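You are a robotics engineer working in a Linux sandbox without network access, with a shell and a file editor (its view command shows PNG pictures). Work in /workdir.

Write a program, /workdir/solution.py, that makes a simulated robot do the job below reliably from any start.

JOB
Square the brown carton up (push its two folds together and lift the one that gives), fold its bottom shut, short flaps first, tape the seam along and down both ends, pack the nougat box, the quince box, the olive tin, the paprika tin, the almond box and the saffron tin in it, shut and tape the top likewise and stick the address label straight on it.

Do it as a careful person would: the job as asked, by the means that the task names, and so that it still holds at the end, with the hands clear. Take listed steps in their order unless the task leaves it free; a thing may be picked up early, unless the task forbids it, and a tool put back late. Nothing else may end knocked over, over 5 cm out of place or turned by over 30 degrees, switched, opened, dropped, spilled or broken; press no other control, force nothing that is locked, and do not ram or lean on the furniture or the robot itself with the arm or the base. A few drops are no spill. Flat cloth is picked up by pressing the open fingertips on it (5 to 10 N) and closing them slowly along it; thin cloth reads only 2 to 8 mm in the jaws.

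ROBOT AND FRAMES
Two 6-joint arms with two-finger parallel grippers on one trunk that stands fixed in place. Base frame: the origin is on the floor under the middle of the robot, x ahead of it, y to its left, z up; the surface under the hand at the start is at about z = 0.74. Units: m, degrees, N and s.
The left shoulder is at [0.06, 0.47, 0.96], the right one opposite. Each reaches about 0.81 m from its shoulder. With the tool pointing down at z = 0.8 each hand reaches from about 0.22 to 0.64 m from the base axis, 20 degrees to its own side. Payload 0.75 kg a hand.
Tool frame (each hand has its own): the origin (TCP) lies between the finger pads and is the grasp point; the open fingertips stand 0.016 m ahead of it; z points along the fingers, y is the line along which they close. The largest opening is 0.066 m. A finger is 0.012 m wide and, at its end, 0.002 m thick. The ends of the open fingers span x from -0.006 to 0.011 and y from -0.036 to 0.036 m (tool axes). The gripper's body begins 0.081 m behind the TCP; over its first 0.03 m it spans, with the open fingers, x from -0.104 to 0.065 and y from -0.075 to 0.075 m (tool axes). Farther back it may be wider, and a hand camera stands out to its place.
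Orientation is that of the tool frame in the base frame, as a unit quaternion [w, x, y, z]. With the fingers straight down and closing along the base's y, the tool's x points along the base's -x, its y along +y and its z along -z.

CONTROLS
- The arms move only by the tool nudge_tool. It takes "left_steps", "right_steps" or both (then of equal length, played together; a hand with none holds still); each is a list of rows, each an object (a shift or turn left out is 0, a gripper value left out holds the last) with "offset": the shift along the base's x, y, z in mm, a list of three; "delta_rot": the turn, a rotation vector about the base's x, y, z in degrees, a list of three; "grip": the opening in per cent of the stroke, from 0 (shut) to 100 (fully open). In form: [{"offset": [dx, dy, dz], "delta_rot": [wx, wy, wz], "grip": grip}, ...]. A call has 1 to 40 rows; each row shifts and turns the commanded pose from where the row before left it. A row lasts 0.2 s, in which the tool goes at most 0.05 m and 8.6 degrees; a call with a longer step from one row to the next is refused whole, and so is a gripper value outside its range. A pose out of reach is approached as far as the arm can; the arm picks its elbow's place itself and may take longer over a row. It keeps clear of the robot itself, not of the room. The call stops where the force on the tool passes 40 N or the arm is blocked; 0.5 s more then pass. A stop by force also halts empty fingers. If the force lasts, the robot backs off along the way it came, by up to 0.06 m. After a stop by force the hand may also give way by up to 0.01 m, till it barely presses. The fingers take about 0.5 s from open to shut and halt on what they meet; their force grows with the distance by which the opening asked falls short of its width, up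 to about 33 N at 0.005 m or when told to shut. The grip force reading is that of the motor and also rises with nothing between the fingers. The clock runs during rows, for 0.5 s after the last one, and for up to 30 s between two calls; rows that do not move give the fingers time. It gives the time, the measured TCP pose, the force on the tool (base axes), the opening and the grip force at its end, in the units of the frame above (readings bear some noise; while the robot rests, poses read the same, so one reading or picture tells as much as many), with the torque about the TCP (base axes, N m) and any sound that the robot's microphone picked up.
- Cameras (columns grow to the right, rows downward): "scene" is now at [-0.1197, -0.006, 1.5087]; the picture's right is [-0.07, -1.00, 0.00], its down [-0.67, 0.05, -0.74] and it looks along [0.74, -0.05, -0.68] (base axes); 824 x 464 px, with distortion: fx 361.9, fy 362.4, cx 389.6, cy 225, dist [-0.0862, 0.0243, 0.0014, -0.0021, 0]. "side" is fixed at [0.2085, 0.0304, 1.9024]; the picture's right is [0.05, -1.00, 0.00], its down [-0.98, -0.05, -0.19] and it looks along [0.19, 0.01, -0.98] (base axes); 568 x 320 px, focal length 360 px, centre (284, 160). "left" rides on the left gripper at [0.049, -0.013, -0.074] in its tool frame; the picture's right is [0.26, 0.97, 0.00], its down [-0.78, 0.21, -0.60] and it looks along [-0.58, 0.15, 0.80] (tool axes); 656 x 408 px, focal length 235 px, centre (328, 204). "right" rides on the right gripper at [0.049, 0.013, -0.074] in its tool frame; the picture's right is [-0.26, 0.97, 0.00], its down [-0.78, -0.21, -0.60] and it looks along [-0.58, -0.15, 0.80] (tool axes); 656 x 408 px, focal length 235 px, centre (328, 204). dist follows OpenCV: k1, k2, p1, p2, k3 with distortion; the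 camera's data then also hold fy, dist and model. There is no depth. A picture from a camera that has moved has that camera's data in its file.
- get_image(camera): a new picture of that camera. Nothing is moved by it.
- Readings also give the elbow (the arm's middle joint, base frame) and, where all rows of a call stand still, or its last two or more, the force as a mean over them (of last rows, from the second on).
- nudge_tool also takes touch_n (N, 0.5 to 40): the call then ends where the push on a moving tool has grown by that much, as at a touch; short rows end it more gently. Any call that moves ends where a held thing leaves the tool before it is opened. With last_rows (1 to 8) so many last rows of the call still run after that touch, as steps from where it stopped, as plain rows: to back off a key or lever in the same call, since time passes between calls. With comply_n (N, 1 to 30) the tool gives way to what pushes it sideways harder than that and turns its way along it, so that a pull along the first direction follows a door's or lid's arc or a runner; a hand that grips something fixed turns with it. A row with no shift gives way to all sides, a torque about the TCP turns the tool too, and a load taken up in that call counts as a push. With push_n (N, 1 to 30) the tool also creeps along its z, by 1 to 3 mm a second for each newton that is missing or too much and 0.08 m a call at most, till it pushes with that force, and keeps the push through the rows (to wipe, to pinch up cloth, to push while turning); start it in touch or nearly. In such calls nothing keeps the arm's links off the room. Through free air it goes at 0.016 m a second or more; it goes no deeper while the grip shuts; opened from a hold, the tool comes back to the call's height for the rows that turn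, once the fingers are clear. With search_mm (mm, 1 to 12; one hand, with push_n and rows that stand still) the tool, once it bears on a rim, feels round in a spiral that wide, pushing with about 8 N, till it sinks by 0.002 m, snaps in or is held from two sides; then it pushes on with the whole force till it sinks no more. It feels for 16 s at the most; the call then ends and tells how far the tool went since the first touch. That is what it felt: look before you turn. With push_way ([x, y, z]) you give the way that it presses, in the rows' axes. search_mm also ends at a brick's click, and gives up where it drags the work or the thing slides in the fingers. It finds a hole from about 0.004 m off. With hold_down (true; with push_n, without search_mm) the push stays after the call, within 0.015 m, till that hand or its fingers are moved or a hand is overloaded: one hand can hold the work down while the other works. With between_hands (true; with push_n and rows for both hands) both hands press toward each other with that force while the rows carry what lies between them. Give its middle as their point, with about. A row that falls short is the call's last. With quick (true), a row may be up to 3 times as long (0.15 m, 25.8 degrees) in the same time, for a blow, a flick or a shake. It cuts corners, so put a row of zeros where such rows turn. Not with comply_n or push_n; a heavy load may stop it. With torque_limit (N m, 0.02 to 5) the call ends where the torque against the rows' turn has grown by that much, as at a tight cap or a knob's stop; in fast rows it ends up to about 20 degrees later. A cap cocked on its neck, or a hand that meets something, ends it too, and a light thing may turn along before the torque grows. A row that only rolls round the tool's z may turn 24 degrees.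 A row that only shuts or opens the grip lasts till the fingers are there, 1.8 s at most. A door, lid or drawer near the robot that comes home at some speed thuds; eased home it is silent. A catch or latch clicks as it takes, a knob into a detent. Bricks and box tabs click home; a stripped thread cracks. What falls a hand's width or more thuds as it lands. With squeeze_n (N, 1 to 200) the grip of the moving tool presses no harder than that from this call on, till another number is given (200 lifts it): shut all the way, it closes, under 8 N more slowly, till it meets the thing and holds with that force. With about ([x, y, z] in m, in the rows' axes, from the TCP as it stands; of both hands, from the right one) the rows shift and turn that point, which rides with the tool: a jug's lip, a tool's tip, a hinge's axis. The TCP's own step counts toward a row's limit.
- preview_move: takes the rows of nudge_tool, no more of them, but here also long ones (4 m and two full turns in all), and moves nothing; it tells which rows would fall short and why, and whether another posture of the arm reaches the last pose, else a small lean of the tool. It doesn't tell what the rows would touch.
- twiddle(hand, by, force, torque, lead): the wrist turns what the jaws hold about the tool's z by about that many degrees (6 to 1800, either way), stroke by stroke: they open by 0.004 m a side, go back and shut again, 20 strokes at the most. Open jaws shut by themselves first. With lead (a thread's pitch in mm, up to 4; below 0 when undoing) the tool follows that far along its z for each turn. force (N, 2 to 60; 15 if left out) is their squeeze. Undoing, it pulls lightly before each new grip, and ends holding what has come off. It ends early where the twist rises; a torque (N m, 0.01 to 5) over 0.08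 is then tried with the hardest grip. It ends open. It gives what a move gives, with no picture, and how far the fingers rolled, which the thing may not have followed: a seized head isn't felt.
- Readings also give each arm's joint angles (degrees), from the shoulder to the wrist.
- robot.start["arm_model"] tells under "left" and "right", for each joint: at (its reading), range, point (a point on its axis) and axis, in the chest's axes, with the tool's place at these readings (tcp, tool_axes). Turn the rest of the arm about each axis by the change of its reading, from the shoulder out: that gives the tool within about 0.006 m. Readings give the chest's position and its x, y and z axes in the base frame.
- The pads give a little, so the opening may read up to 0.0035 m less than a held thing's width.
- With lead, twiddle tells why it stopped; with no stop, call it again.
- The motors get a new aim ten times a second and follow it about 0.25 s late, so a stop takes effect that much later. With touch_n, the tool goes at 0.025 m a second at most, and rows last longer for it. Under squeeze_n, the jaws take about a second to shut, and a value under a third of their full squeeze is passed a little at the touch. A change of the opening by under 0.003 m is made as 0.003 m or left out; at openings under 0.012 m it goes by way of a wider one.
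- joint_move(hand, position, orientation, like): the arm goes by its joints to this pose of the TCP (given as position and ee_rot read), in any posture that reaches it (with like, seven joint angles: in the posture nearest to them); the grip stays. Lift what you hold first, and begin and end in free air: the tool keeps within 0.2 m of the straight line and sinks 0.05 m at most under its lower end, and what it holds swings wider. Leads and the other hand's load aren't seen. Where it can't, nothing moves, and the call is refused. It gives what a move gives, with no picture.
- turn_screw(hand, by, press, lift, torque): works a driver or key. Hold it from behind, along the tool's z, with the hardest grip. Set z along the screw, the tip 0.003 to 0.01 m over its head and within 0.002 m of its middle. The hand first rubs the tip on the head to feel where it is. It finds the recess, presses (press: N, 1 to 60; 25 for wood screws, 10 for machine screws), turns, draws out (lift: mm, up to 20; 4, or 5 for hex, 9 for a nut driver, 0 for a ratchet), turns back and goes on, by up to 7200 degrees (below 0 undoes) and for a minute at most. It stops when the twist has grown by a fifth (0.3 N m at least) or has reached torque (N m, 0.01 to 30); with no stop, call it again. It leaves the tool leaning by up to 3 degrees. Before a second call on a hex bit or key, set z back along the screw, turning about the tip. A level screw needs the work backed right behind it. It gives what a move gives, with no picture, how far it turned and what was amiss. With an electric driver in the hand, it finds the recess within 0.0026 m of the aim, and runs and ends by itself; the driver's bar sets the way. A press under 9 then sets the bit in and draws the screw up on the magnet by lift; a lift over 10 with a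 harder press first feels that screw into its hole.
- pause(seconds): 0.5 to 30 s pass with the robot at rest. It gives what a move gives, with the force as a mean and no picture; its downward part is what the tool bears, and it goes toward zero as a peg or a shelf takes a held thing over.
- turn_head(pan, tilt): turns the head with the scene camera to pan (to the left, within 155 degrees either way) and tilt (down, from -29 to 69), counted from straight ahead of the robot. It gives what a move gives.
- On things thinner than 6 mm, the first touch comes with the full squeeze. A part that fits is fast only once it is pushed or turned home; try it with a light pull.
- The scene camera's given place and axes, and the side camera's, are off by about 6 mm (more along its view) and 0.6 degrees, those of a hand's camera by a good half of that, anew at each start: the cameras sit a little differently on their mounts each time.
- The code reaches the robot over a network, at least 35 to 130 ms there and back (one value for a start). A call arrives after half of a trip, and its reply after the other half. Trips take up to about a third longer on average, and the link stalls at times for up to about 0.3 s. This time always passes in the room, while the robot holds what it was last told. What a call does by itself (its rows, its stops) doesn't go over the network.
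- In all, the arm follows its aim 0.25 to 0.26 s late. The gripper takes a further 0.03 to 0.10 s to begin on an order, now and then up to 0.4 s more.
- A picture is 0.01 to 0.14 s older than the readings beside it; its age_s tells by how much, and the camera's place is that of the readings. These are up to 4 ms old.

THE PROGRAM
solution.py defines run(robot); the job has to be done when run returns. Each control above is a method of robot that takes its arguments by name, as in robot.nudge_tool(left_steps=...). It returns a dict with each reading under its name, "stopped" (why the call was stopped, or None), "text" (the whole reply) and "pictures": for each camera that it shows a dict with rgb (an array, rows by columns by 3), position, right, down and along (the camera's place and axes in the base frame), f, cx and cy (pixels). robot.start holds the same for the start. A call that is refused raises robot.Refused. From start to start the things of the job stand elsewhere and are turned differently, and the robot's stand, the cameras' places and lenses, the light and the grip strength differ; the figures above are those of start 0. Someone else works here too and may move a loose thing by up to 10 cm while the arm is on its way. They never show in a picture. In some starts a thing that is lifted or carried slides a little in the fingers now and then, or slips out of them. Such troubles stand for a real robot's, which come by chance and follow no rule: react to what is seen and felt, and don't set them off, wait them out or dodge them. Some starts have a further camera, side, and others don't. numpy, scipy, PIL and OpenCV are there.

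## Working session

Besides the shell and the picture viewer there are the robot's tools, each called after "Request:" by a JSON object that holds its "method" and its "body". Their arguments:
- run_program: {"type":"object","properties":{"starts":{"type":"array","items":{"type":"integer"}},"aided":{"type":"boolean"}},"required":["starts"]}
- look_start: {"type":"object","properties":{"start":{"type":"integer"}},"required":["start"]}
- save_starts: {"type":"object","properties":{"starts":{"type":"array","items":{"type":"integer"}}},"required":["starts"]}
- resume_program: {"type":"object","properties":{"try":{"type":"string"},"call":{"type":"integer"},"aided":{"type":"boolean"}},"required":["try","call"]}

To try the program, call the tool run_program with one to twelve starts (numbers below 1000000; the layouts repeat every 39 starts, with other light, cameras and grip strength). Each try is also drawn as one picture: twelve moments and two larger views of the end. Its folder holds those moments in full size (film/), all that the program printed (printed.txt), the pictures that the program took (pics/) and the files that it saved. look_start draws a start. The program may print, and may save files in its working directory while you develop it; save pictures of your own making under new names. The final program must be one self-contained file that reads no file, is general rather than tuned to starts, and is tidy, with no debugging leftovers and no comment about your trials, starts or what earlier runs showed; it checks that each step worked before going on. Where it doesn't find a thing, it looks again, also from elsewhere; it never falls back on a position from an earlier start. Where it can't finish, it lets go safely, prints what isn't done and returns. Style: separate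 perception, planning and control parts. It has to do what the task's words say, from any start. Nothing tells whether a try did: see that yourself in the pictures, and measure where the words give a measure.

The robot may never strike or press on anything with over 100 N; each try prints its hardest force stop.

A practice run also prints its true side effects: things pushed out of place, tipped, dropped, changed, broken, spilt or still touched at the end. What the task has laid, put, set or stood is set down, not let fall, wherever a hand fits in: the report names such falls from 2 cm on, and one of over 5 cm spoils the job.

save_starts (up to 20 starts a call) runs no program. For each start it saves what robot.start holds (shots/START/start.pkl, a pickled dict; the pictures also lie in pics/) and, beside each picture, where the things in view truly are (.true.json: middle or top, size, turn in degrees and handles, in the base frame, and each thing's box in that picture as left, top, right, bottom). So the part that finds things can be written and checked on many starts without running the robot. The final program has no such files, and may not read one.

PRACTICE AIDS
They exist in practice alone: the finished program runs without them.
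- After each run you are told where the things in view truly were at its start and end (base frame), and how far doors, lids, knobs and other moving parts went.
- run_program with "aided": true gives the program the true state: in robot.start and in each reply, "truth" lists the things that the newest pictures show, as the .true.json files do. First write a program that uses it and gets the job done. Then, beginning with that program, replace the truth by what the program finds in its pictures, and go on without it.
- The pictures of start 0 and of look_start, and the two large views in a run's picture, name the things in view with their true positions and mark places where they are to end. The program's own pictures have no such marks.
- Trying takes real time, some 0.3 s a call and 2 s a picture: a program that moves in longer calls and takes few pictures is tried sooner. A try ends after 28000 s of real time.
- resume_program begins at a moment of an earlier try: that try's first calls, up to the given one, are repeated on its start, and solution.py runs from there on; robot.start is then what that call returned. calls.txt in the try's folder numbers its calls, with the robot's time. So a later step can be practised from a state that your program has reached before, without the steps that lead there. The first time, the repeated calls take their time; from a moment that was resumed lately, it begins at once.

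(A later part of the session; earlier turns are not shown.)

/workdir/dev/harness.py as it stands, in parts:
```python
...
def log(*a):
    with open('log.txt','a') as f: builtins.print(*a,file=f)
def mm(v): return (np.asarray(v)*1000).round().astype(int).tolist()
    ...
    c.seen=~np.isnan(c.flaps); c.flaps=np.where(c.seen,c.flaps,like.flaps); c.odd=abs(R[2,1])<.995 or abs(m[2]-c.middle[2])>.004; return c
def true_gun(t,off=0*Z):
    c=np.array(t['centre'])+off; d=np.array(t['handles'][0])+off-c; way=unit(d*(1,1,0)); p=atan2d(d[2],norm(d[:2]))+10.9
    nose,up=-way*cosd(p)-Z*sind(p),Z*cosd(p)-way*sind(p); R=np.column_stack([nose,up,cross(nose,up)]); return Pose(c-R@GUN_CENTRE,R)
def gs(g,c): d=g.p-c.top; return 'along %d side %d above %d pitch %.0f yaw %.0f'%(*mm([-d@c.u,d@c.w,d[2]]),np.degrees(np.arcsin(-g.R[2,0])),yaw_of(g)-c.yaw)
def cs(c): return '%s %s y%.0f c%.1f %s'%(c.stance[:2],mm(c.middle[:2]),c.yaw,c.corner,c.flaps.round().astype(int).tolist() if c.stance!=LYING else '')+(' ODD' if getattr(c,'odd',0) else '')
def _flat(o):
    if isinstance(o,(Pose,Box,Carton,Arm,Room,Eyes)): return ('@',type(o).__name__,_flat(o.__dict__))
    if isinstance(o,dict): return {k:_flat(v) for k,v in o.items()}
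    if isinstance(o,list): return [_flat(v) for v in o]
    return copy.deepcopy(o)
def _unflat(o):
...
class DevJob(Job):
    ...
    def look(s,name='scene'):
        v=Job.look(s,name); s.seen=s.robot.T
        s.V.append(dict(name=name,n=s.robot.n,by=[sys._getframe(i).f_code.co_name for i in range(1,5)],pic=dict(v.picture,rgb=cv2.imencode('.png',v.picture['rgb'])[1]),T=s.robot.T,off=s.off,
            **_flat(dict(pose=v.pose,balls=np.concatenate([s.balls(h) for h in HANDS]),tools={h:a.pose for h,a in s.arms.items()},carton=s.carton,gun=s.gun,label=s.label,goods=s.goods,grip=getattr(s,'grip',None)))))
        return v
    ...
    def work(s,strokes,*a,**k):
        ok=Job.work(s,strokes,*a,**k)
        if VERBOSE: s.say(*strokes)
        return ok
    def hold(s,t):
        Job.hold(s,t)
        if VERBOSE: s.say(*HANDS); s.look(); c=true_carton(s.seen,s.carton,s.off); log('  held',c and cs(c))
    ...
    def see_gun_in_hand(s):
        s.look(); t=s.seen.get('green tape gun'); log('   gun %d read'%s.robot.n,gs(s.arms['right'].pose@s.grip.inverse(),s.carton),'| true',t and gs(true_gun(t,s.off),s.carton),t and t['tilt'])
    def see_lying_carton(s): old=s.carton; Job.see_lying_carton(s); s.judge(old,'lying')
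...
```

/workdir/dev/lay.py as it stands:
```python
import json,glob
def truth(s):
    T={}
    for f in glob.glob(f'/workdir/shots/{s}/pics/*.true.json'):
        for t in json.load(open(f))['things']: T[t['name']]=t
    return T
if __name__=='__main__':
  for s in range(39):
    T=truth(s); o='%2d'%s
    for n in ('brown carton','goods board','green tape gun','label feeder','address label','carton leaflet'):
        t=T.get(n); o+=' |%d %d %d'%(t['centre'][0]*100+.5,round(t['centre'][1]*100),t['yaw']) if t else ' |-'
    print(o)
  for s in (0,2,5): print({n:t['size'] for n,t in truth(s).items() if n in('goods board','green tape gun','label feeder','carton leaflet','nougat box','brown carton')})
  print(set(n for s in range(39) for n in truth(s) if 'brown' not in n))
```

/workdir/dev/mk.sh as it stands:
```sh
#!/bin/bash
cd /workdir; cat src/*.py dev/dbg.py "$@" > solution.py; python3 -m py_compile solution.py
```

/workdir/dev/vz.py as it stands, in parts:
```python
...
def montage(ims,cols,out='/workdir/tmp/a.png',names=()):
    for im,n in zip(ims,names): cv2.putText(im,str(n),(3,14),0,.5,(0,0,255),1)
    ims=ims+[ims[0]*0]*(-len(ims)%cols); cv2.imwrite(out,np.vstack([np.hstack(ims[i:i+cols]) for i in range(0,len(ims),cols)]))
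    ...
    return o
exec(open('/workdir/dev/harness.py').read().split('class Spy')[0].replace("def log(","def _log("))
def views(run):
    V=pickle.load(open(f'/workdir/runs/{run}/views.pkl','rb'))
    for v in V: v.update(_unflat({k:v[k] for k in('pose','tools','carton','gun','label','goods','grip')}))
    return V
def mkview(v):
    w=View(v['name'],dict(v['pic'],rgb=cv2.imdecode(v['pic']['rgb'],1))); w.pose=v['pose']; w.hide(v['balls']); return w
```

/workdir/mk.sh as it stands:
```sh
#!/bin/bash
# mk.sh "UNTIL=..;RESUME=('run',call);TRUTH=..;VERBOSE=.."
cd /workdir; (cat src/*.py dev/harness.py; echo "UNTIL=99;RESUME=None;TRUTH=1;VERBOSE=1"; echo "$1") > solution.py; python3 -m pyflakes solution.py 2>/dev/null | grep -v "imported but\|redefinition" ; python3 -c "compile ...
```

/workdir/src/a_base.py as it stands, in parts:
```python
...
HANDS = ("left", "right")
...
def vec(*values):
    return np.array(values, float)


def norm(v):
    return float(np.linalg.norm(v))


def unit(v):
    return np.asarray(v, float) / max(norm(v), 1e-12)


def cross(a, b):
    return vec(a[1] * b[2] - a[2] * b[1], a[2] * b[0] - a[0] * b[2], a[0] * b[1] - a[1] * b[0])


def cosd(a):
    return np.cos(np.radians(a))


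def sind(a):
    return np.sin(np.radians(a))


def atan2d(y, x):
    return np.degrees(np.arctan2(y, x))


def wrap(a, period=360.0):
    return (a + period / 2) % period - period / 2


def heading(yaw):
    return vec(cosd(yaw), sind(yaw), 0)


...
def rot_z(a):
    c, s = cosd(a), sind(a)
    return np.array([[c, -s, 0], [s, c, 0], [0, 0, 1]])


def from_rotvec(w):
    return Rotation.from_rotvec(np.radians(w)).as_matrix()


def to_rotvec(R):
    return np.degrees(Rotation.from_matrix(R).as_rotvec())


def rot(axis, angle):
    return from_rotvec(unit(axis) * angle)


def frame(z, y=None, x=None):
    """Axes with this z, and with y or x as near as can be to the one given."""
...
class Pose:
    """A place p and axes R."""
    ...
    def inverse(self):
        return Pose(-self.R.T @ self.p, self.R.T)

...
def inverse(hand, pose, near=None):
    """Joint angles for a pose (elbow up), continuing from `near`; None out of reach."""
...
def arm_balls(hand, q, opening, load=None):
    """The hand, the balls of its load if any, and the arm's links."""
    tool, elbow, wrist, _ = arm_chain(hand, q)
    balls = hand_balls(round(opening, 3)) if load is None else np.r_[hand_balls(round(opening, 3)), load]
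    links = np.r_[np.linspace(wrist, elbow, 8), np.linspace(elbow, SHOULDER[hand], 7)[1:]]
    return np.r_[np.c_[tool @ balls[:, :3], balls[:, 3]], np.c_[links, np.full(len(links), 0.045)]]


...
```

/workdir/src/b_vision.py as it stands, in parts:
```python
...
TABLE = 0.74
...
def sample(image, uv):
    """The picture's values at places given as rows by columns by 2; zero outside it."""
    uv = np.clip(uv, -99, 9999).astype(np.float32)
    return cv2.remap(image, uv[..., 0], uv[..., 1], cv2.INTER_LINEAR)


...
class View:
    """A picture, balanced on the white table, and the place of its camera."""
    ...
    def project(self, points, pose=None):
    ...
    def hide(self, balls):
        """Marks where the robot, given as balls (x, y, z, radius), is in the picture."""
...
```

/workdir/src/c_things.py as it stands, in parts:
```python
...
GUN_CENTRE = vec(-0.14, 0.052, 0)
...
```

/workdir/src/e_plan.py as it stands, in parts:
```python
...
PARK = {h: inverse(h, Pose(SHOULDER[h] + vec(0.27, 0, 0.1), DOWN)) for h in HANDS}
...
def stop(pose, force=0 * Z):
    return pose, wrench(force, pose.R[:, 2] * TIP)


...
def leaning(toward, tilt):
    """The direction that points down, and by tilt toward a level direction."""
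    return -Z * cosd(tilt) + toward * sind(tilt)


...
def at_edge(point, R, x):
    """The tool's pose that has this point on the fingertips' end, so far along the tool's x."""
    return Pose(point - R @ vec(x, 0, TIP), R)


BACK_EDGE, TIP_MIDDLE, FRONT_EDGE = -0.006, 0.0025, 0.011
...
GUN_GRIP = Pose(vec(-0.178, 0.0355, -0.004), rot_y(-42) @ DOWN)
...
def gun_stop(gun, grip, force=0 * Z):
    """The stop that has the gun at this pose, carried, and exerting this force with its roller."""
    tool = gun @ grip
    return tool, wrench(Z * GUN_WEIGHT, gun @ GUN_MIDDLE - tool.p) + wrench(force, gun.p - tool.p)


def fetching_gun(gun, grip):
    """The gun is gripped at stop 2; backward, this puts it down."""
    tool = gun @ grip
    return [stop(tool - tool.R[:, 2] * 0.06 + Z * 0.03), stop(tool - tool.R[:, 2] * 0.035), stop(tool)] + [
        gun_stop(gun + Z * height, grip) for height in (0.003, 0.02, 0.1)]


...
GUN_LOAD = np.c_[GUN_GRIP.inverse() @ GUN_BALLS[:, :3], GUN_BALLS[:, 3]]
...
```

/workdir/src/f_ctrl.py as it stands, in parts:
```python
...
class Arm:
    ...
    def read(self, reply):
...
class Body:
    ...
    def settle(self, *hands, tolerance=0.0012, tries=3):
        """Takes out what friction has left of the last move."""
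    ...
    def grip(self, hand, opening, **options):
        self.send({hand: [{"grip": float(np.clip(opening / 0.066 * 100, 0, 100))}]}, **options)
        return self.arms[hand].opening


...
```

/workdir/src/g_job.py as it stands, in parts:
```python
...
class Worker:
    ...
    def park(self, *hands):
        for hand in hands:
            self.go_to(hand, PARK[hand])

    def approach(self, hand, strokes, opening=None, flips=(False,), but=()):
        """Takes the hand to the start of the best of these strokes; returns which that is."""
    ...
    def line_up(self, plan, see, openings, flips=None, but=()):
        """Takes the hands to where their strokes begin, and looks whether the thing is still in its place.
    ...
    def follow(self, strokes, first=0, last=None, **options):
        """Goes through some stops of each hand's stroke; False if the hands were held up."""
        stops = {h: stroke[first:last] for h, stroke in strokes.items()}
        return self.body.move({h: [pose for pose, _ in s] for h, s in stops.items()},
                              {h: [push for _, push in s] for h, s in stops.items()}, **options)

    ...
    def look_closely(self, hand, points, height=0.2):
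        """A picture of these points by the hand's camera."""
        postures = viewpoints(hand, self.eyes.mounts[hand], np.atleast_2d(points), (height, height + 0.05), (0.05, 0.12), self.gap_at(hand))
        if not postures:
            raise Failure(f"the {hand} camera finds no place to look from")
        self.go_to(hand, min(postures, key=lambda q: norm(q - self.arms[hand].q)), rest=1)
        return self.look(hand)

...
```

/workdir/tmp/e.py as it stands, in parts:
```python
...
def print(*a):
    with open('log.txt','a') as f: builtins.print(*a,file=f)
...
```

View /workdir/tmp/a.png

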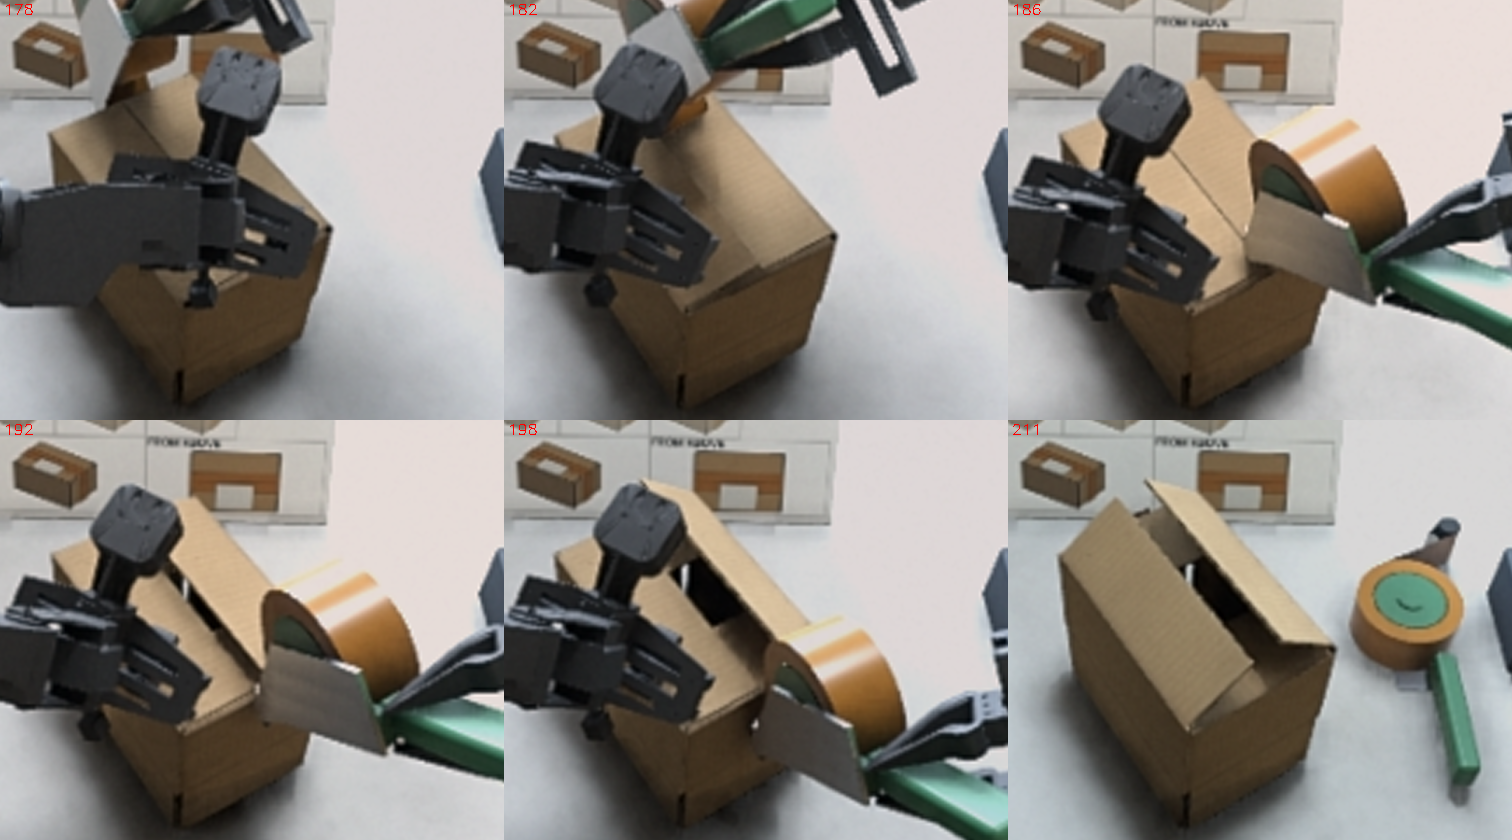

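```bash
cd /workdir && grep -n "GR0\s*=\|^def take_gun\|^def jgo\|^def gun_move" -A7 tmp/steps.py runs/070_start17/solution.py | grep -v "^--" | cut -d: -f2- | cut -c1-250 | head -50; python3 - <<'E'
import cv2,numpy as np
def c(f,b,s=(500,400)):
    im=cv2.imread('/workdir/runs/'+f+'.png'); return cv2.resize(im[b[1]:b[3],b[0]:b[2]] if b else im,s,interpolation=cv2.INTER_CUBIC)
L=[c('058_start17/pics/263_right',None),c('058_start17/pics/266_scene',(330,130,530,290)),c('053_start17/pics/312_left',None),c('059_start17/pics/281_scene',(330,130,530,290)),c('070_start17/pics/672_side',(200,60,400,220)),c('053_start17/pics/308_scene',(330,130,530,290))]
cv2.imwrite('/workdir/tmp/a.png',np.vstack([np.hstack(L[:3]),np.hstack(L[3:])]))
E
```

```text
79:GR0=Pose(vec(-.178,.0355,-.004),rot_y(-42)@DOWN); GR=GR0-X*.005

tmp/steps.py-81-    K,th,fl=truth_carton(b); m,u,w=box(K,th); t=-u*np.sign(u[0]); return m+Z*.0505,t,cross(t,Z)

tmp/steps.py-83-    d=left*cosd(skew)+t*sind(skew); R=frame(-Z*cosd(lean)-d*sind(lean),x=-Z)
tmp/steps.py-84-    return Pose(top+t*s+left*off-R@vec(.011,0,TIP),R)
85:def take_gun(b):
[.424,-.265],'yaw':0}; print(g['centre'],g['yaw']); G=Pose(vec(*g['centre'][:2],.769),rot_z(g['yaw']))@Pose(vec(.14,-.052,0),np.eye(3)); P=G@GR0; back=-P.R[:,2]
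0.036}); b.go(right=P); b.settle('right'); print(b.grip('right',0,squeeze_n=200))
tmp/steps.py-88-    b.go(right=P+Z*0.2,step=0.02,free=False,say=True)
89:def gun_move(b,stops,t,**k):
 (roller's centre, force it exerts, phi)"""
tmp/steps.py-91-    G=[gunpose(p,phi,t) for p,f,phi in stops]; P=[g@GR for g in G]
tmp/steps.py-92-    F=[wrench(Z*2.8,g@vec(-.12,.052,0)-p.p)+wrench(s[1],g.p-p.p) for g,p,s in zip(G,P,stops)]
F},**{'step':.008,'free':False,**k}); a=b.right; r=(a.pose@GR.inverse()).p
tmp/steps.py-94-    print('t%d roller'%b.reply['time_s'],mm(r),'sh',mm(G[-1].p-r),'F',a.force.round().astype(int).tolist(),'M',(a.torque*100).round().astype(int).tolist(),'w%.1f'%(a.opening*1000),'Lsh',mm(b.left.shortfall),b.reply.get('sound') or '')
tmp/steps.py-95-

511:def jgo(b,h,P,fl=False,**k):
flip(q) if fl else q},**k)
 print('!! jgo',b.arms[h].q,q,[k for k in b.reply if 'reach' in k],b.reply['stopped'])
runs/070_start17/solution.py-514-    return ok
runs/070_start17/solution.py-515-SHOTS=[]

runs/070_start17/solution.py-517-    p=b.pic(h)[0]; SHOTS.append((h,b.arms[h].q.copy(),p)); pickle.dump(SHOTS,open('shots.pkl','wb')); return p

626:GR0=Pose(vec(-.178,.0355,-.004),rot_y(-42)@DOWN); GR=GR0-X*.005

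runs/070_start17/solution.py-628-    K,th,fl=truth_carton(b); m,u,w=box(K,th); t=-u*np.sign(u[0]); return m+Z*.0505,t,cross(t,Z)

runs/070_start17/solution.py-630-    d=left*cosd(skew)+t*sind(skew); R=frame(-Z*cosd(lean)-d*sind(lean),x=-Z)
runs/070_start17/solution.py-631-    return Pose(top+t*s+left*off-R@vec(.011,0,TIP),R)
632:def take_gun(b):
[.424,-.265],'yaw':0}; print(g['centre'],g['yaw']); G=Pose(vec(*g['centre'][:2],.769),rot_z(g['yaw']))@Pose(vec(.14,-.052,0),np.eye(3)); P=G@GR0; back=-P.R[:,2]
0.036}); b.go(right=P); b.settle('right'); print(b.grip('right',0,squeeze_n=200))
runs/070_start17/solution.py-635-    b.go(right=P+Z*0.2,step=0.02,free=False,say=True)
636:def gun_move(b,stops,t,**k):
 (roller's centre, force it exerts, phi)"""
runs/070_start17/solution.py-638-    G=[gunpose(p,phi,t) for p,f,phi in stops]; P=[g@GR for g in G]
runs/070_start17/solution.py-639-    F=[wrench(Z*2.8,g@vec(-.12,.052,0)-p.p)+wrench(s[1],g.p-p.p) for g,p,s in zip(G,P,stops)]
F},**{'step':.008,'free':False,**k}); a=b.right; r=(a.pose@GR.inverse()).p
runs/070_start17/solution.py-641-    print('t%d roller'%b.reply['time_s'],mm(r),'sh',mm(G[-1].p-r),'F',a.force.round().astype(int).tolist(),'M',(a.torque*100).round().astype(int).tolist(),'w%.1f'%(a.opening*1000),'Lsh',mm(b.left.shortfall),b.reply.ge
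runs/070_start17/solution.py-642-
```

View /workdir/tmp/a.png

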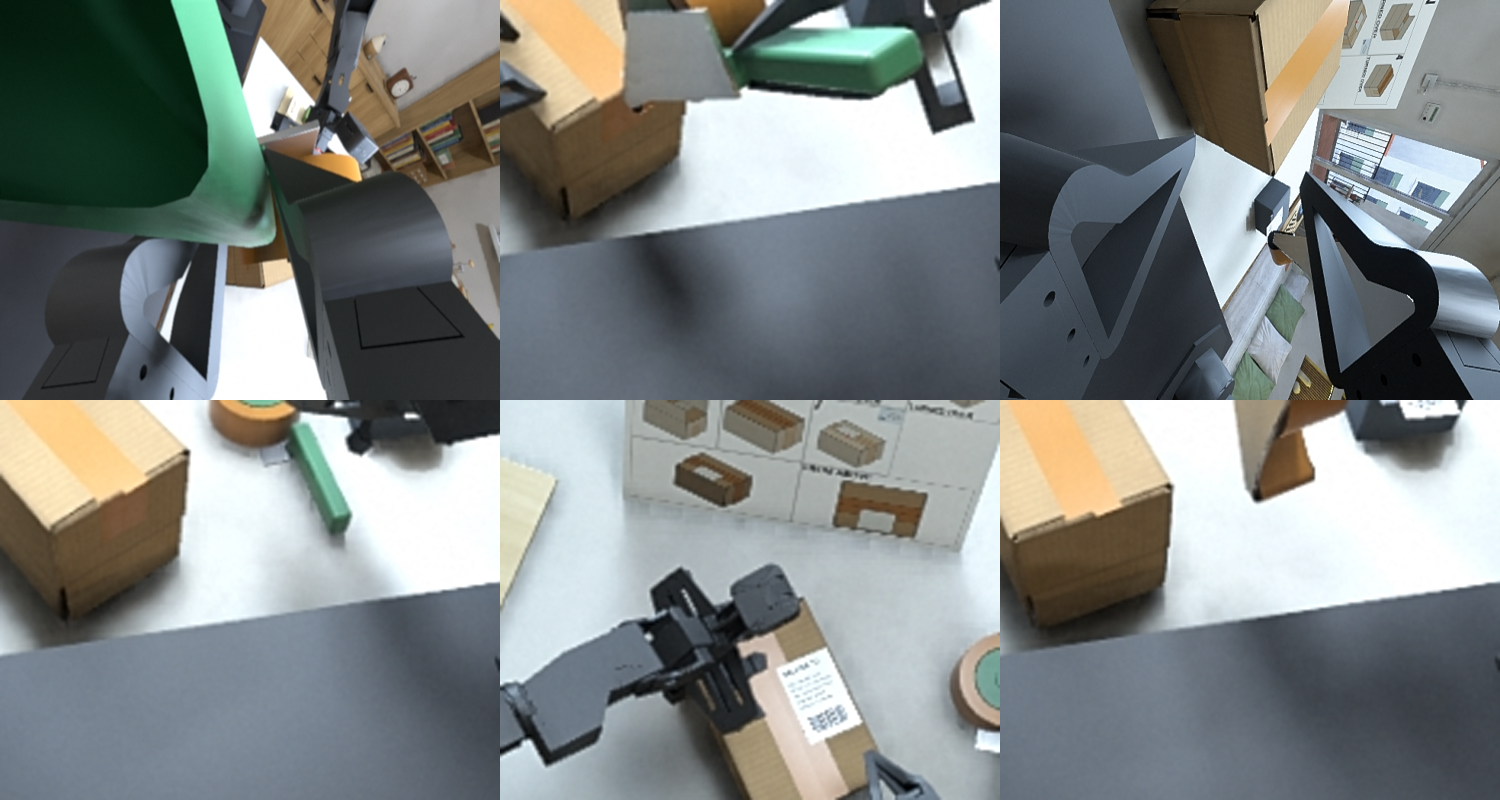

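```bash
cd /workdir && python3 - <<'E'
s=open('/workdir/dev/harness.py').read()
a=s.index("def true_gun("); b=s.index("def cs(c):")
s=s[:a]+"""def true_gun(t,off=0*Z):
    from scipy.optimize import least_squares
    c=np.array(t['centre'])+off; d=np.array(t['handles'][0])+off-c; way=unit(d*(1,1,0)); p=atan2d(d[2],norm(d[:2]))+10.7
    nose,up=-way*cosd(p)-Z*sind(p),Z*cosd(p)-way*sind(p); R0=np.column_stack([nose,up,cross(nose,up)]) if t['tilt']>45 else rot_z(t['yaw'])
    def f(w):
        R=from_rotvec(w)@R0; return np.r_[(R@vec(-.093,-.0175,0)-d)/.0006,(np.degrees(np.arccos(np.clip(R[2,2],-1,1)))-t['tilt'])/.3,wrap(atan2d(R[1,0],R[0,0])-t['yaw'])/.3]
    R=from_rotvec(least_squares(f,np.zeros(3)+.01).x)@R0; return Pose(c-R@GUN_CENTRE,R)
def gs(g,c): d=g.p-c.top; return 'al %d sd %d up %d p %.0f roll %.0f yaw %.0f'%(*mm([-d@c.u,d@c.w,d[2]]),atan2d(-g.R[2,0],g.R[2,1]),np.degrees(np.arcsin(g.R[2,2])),np.degrees(np.arcsin(-g.R[:,2]@c.u)))
def grip_error(g,tool): e=(tool@GUN_GRIP.inverse()).inverse()@g; return 'shift %s turn %s'%(mm(e@GUN_GRIP.p-GUN_GRIP.p),to_rotvec(e.R).round())
"""+s[b:]
s=s.replace("""t and gs(true_gun(t,s.off),s.carton),t and t['tilt'])""","""t and gs(true_gun(t,s.off),s.carton),t and grip_error(true_gun(t,s.off),s.arms['right'].pose))""")
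open('/workdir/dev/harness.py','w').write(s)
E
cat > tmp/exp1.py <<'E'
def _exp(s):
    arm=s.arms['right']
    def tg():
        s.look(); t=s.seen.get('green tape gun')
        if not t: s.look('right'); t=s.seen.get('green tape gun')
        return true_gun(t,s.off)
    def ge(tag): g=tg(); log(tag,grip_error(g,arm.pose),'w%.1f'%(arm.opening*1000)); return g
    st=s.line_up(lambda:{'right':[fetching_gun(s.gun,GUN_GRIP)]},lambda:0,{'right':.036},{'right':(False,True)},('gun',))
    s.follow(st,1,2); s.body.settle('right'); s.follow(st,2,3,step=.012); s.body.settle('right'); ge('open'); log(arm.q)
    s.body.grip('right',0,squeeze_n=200); ge('shut'); s.work(st,3,5,step=.02); ge('lift2'); s.work(st,5,step=.02); ge('lift10'); s.hold(3); ge('wait')
    s.loads['right']=GUN_LOAD; del s.room.things['gun']
    c=s.carton; R=frame(leaning(-Y,25),y=Y); P=at_edge(c.middle+vec(-.06,.14,.004),R,TIP_MIDDLE)
    s.approach('left',[[stop(P+Z*.05)]],0); s.work({'left':[stop(P+Z*.005),stop(P,-Z*14)]})
    u=heading(25); w=cross(Z,u); top=TABLE+.0125
    def G(p,pitch,roll=0,yaw=0):
        nose,up=u*cosd(pitch)-Z*sind(pitch),Z*cosd(pitch)+u*sind(pitch); return Pose(p,rot_z(yaw)@rot(u,-roll)@np.column_stack([nose,up,cross(nose,up)]))
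    tests=[(70,0,0,4,0),(70,0,0,2,0),(70,0,0,.5,0),(70,5,0,3,0),(70,-5,0,3,0),(70,10,0,3,0),(70,-10,0,3,0),(84,0,0,3,0),(40,0,0,3,0),(70,0,12,3,0),(70,0,0,3,.012),(70,0,0,3,.025)]
    first=True
    for i,(pitch,roll,yaw,f,hop) in enumerate(tests):
        p=vec(c.middle[0]+.105-.075*(i%3),c.middle[1]+.085-.066*(i//3),top+.012)
        g0=G(p,pitch,roll,yaw)
        try:
            if first: s.approach('right',[[gun_stop(g0+Z*.08,s.grip)]],but=('left',)); ge('there'); first=False
            s.follow({'right':[gun_stop(g0+Z*.03,s.grip),gun_stop(g0+Z*.012,s.grip)]},step=.02); s.body.settle('right')
            g=tg(); s.grip=g.inverse()@arm.pose
            s.work({'right':[gun_stop(g0,s.grip),gun_stop(g0,s.grip,-Z*f),gun_stop(g0-u*.02,s.grip,-Z*f-u)]})
            g=tg(); log(i,(pitch,roll,yaw,f,hop),'h %.1f p %.0f roll %.1f'%((g.p[2]-top)*1000,atan2d(-g.R[2,0],g.R[2,1]),np.degrees(np.arcsin(g.R[2,2]))),mm(g.p[:2]),'F',arm.force,grip_error(g,arm.pose))
            if hop: s.work({'right':[gun_stop(g0-u*.022+Z*hop,s.grip)]}); g=tg(); log('  hop',mm(g.p[2]-top-.012)); s.work({'right':[gun_stop(g0-u*.035,s.grip),gun_stop(g0-u*.035,s.grip,-Z*f)]})
            s.work({'right':[gun_stop(g0-u*.05,s.grip,-Z*f-u),gun_stop(g0-u*.05+Z*.005,s.grip),gun_stop(g0-u*.05+Z*.07,s.grip)]},step=.012)
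        except Failure as e: log(i,e)
    s.follow({'left':[stop(P+Z*.05)]}); s.look_closely('left',c.middle,.3); s.park(*HANDS); s.look()
DevJob.steps=lambda s:[None,('exp',lambda:_exp(s))]
E
./mk.sh "RESUME=('073_start17',50)
$(cat tmp/exp1.py)"
```

```text
(no output)
```

Request:
{"method": "resume_program", "body": {"try": "073_start17", "call": 50, "aided": true}}

```text
start 17: the program ran to its end; ended at 241 s after 118 calls; force stops 0; side effects: pc gun is still touched; picture: runs/075_start17/film.png
truly, at the start (base frame, m): brown carton middle [0.406, 0.068, 0.742], turned -90.0 degrees; nougat box middle [0.415, 0.449, 0.762], turned 79.0 degrees; brown carton inside top [0.363, 0.068, 0.813], turned -90.0 degrees; quince box middle [0.484, 0.383, 0.767], turned 79.0 degrees; olive tin middle [0.503, 0.485, 0.765], turned 79.0 degrees; paprika tin middle [0.56, 0.358, 0.77], turned 79.0 degrees; almond box middle [0.582, 0.469, 0.768], turned 79.0 degrees; saffron tin middle [0.634, 0.401, 0.762], turned 79.0 degrees; address label middle [0.437, -0.415, 0.815], turned -90.0 degrees; brown carton back bottom flap middle [0.322, -0.072, 0.751], turned to 0.0 degrees (shut 90.0, open 0.0); brown carton front bottom flap middle [0.322, 0.068, 0.742], turned to 0.0 degrees (shut 90.0, open 0.0); brown carton left bottom flap middle [0.326, 0.103, 0.748], turned to 0.0 degrees (shut 90.0, open 0.0); brown carton back wall middle [0.405, -0.072, 0.751], turned to 178.0 degrees (shut 90.0, open 0.0); brown carton left wall middle [0.406, 0.103, 0.748], turned to 2.0 degrees (shut 90.0, open 0.0); goods board middle [0.513, 0.43, 0.745], turned 79.0 degrees; brown carton back top flap middle [0.489, -0.072, 0.751], turned to 0.0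 degrees (shut 90.0, open 0.0)
truly, at the end (base frame, m): nougat box middle [0.415, 0.449, 0.762], turned 79.0 degrees; brown carton inside top [0.362, 0.069, 0.813], turned -90.0 degrees; quince box middle [0.484, 0.383, 0.767], turned 79.0 degrees; olive tin middle [0.503, 0.485, 0.765], turned 79.0 degrees; paprika tin middle [0.56, 0.358, 0.77], turned 79.0 degrees; almond box middle [0.582, 0.469, 0.768], turned 79.0 degrees; saffron tin middle [0.634, 0.401, 0.762], turned 79.0 degrees; address label middle [0.437, -0.415, 0.815], turned -90.0 degrees; green tape gun middle [0.372, -0.453, 1.037], turned 0.0 degrees; label feeder middle [0.475, -0.415, 0.777], turned -90.0 degrees; goods board middle [0.513, 0.43, 0.745], turned 79.0 degrees
truly, parts that move: brown carton back bottom flap turns from 90 (shut) to 0 (open) degrees: 0 at the start, 0 to 0.6 on the way, 0.5 at the end; brown carton front bottom flap turns from 90 (shut) to 0 (open) degrees: 0 at the start, 0 to 0 on the way, 0 at the end; brown carton left bottom flap turns from 90 (shut) to 0 (open) degrees: 0 at the start, 0 to 0.4 on the way, 0.4 at the end; brown carton back wall turns from 90 (shut) to 0 (open) degrees: 178 at the start, 178 to 178 on the way, 178 at the end; brown carton left wall turns from 90 (shut) to 0 (open) degrees: 2 at the start, 2 to 2 on the way, 2 at the end; brown carton back top flap turns from 90 (shut) to 0 (open) degrees: 0 at the start, 0 to 0.6 on the way, 0.5 at the end; brown carton front top flap turns from 90 (shut) to 0 (open) degrees: 0 at the start, 0 to 0 on the way, 0 at the end; brown carton left top flap turns from 90 (shut) to 0 (open) degrees: 0 at the start, 0 to 0 on the way, 0 at the end
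```

```bash
cd /workdir && cut -c1-200 runs/075_start17/log.txt | grep -v "_exp [lr]:"; export PYTHONPATH=dev:$PYTHONPATH OMP_NUM_THREADS=1; python3 - <<'E'
from vz import *
V=views('075_start17'); ims=[]
for v in V[-2:]:
    w=mkview(v); P=np.stack(np.meshgrid(np.arange(.27,-.15,-.0007),np.arange(.56,.25,-.0007),[.752]),-1)[:,:,0][...,[1,0,2]]
    ims.append(np.uint8(np.clip(sample(w.rgb,w.project(P))*215,0,255))[...,::-1].copy())
montage(ims,2)
E
```

```text
== exp call 50 t98
open shift [4, -3, 1] turn [-0.  0.  2.] w35.9
[ 46.   27.3 137.5  57.5 -33.4 -19.7]
shut shift [3, 1, 1] turn [0. 0. 4.] w22.6
lift2 shift [4, 0, 1] turn [-0.  0.  4.] w22.4
lift10 shift [5, 1, 2] turn [1. 0. 4.] w22.4
  held ly [408, -4] y-90 c2.0 
wait shift [3, 1, 1] turn [ 0. -0.  4.] w22.4
0 the right hand has no room to work
there shift [2, 0, 2] turn [ 1. -0.  3.] w22.4
1 (70, 0, 0, 2, 0) h 11.2 p 70 roll 0.0 [416, 73] F [ 4.3  3.8 -0.4] shift [2, -1, 2] turn [-1. -0.  2.]
2 (70, 0, 0, 0.5, 0) h 11.9 p 72 roll 4.9 [343, 56] F [ 5.2  2.5 -4.6] shift [0, 0, 3] turn [-2. -7. -1.]
3 (70, 5, 0, 3, 0) h 13.7 p 71 roll 4.9 [490, 7] F [ 5.4  4.3 -2.2] shift [0, 0, 1] turn [-0. -8. -1.]
4 (70, -5, 0, 3, 0) h 13.9 p 70 roll -5.8 [418, 10] F [ 3.   2.5 -1.8] shift [1, 0, 2] turn [ 0. -8. -0.]
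5 (70, 10, 0, 3, 0) h 14.4 p 71 roll 10.0 [340, 8] F [ 3.5  3.9 -0.2] shift [6, 0, 2] turn [-1. -5. -0.]
6 (70, -10, 0, 3, 0) h 14.4 p 70 roll -10.0 [495, -60] F [ 5.2  1.8 -1.9] shift [7, 2, 2] turn [ 0. -5. -1.]
7 (84, 0, 0, 3, 0) h 12.7 p 84 roll -0.2 [420, -58] F [ 4.5  3.6 -1.2] shift [6, 2, 2] turn [ 1. -5. -0.]
8 (40, 0, 0, 3, 0) h 10.4 p 41 roll 0.0 [340, -61] F [ 2.7  1.8 -4.5] shift [4, 0, 4] turn [-1. -5. -1.]
9 (70, 0, 12, 3, 0) h 12.2 p 70 roll -0.1 [494, -124] F [ 5.7  2.2 -2. ] shift [6, 3, 3] turn [-0. -5. -0.]
10 (70, 0, 0, 3, 0.012) h 12.2 p 70 roll -0.1 [417, -124] F [ 3.6  1.5 -1.6] shift [6, 3, 3] turn [-0. -5. -0.]
  hop 13
11 (70, 0, 0, 3, 0.025) h 13.2 p 70 roll -0.9 [343, -122] F [2.8 1.9 0.2] shift [5, 2, 3] turn [ 0. -5. -0.]
  hop 24
== end call 168 t241
cpu 1
```

View /workdir/tmp/a.png

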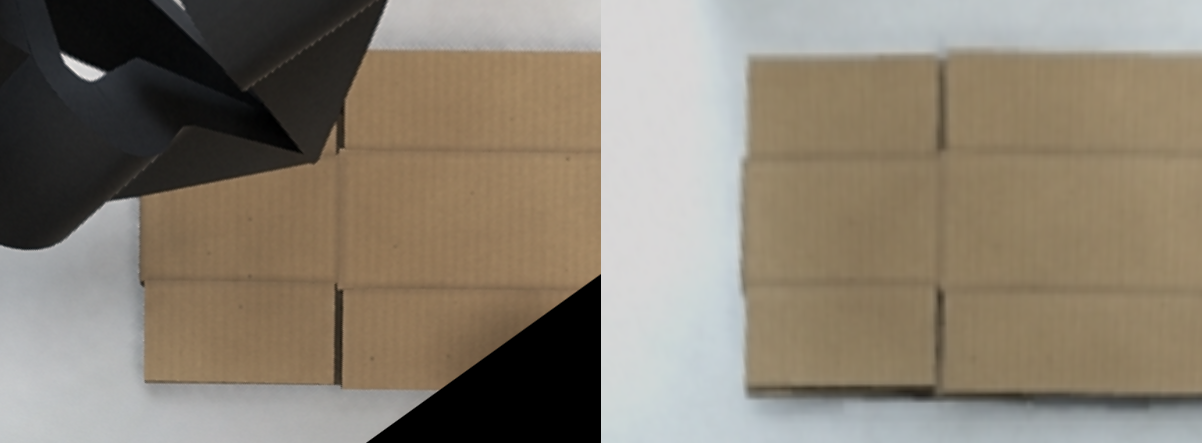

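```bash
cd /workdir && export PYTHONPATH=dev:$PYTHONPATH OMP_NUM_THREADS=1; cat > tmp/gh.py <<'E'
from vz import *
def bare(v):
    w=View(v['name'],dict(v['pic'],rgb=cv2.imdecode(v['pic']['rgb'],1))); w.pose=v['pose']; b=v['balls']; n=(len(b)-len(GUN_LOAD))//2
    k=n-14; w.hide(np.r_[b[:n+k],b[n+k+len(GUN_LOAD):]]); return w
def held(*runs):
    n0=2*len(arm_balls('left',PARK['left'],.02))
    for run in runs:
        for v in views(run):
            if v['name']=='scene' and len(v['balls'])>n0 and 'green tape gun' in v['T']: v['run']=run; v['g']=true_gun(v['T']['green tape gun'],v['off']); yield v
E
python3 - <<'E'
import sys; sys.path.insert(0,'tmp')
from gh import *
H=list(held('073_start17','073_start3','074_start17'))
for v in H: print(v['run'][:3],v['n'],gs(v['g'],v['carton']),'|',grip_error(v['g'],v['tools']['right']))
H=list(held('075_start17')); ims=[]
for v in H[3:4]+H[11:12]+H[16:18]:
    w=bare(v); t=v['g']
    P=np.stack(np.meshgrid(np.arange(-.31,.04,.0005),np.arange(.13,-.04,-.0005),[-.028]),-1)[:,:,0]
    im=np.uint8(np.clip(sample(w.rgb,w.project(t@P))*240,0,255))[...,::-1].copy()
    for x in range(-300,41,20): cv2.line(im,((x+310)*2,0),((x+310)*2,8 if x%100 else 340),(0,0,255),1)
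    for y in range(-20,121,20): cv2.line(im,(0,(130-y)*2),(8 if y%100 else 700,(130-y)*2),(0,0,255),1)
    ims.append(im)
montage(ims,2)
E
```

```text
073 174 al -141 sd -19 up 41 p 60 roll 5 yaw 1 | shift [11, 1, 2] turn [-1. -4. -0.]
073 183 al -64 sd -1 up 11 p 50 roll -0 yaw -2 | shift [13, 2, 3] turn [-2.  1.  6.]
073 186 al 92 sd -3 up 11 p 36 roll 1 yaw -2 | shift [11, 2, 5] turn [-2.  1.  6.]
073 190 al 62 sd -14 up 12 p 20 roll 11 yaw -4 | shift [12, 4, 6] turn [-11.  -2.  13.]
073 161 al -135 sd -16 up 43 p 61 roll 4 yaw 1 | shift [6, 0, 2] turn [-1. -4. -1.]
073 170 al -63 sd -2 up 11 p 50 roll 0 yaw -1 | shift [9, 2, 2] turn [-1.  1.  7.]
073 173 al 93 sd -1 up 11 p 35 roll -0 yaw -1 | shift [9, 2, 2] turn [-1.  0.  7.]
073 177 al 65 sd -12 up 12 p 19 roll 11 yaw -3 | shift [8, 3, 3] turn [-11.  -3.  13.]
074 178 al -130 sd -19 up -44 p 57 roll 3 yaw 4 | shift [10, 1, 1] turn [ 0. -4.  2.]
074 182 al -56 sd -21 up 13 p 50 roll 6 yaw -2 | shift [11, 3, 3] turn [-6. -3.  6.]
074 186 al 92 sd -21 up 11 p 36 roll 7 yaw -1 | shift [10, 3, 5] turn [-7. -3.  6.]
074 188 al 97 sd -20 up 12 p 36 roll 7 yaw -1 | shift [10, 3, 5] turn [-7. -3.  6.]
074 190 al 103 sd -21 up 13 p 35 roll 7 yaw -1 | shift [10, 3, 6] turn [-7. -4.  6.]
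074 192 al 130 sd -20 up -8 p 42 roll 3 yaw 3 | shift [12, -1, 8] turn [-1. -5.  1.]
074 194 al 137 sd -21 up -13 p 43 roll 3 yaw 3 | shift [10, 2, 6] turn [-1. -4.  1.]
074 196 al 126 sd -21 up -24 p 38 roll 3 yaw 4 | shift [11, 0, 7] turn [-0. -4.  1.]
074 198 al 123 sd -18 up -59 p 39 roll 1 yaw 5 | shift [11, 0, 7] turn [ 3. -5.  0.]
```

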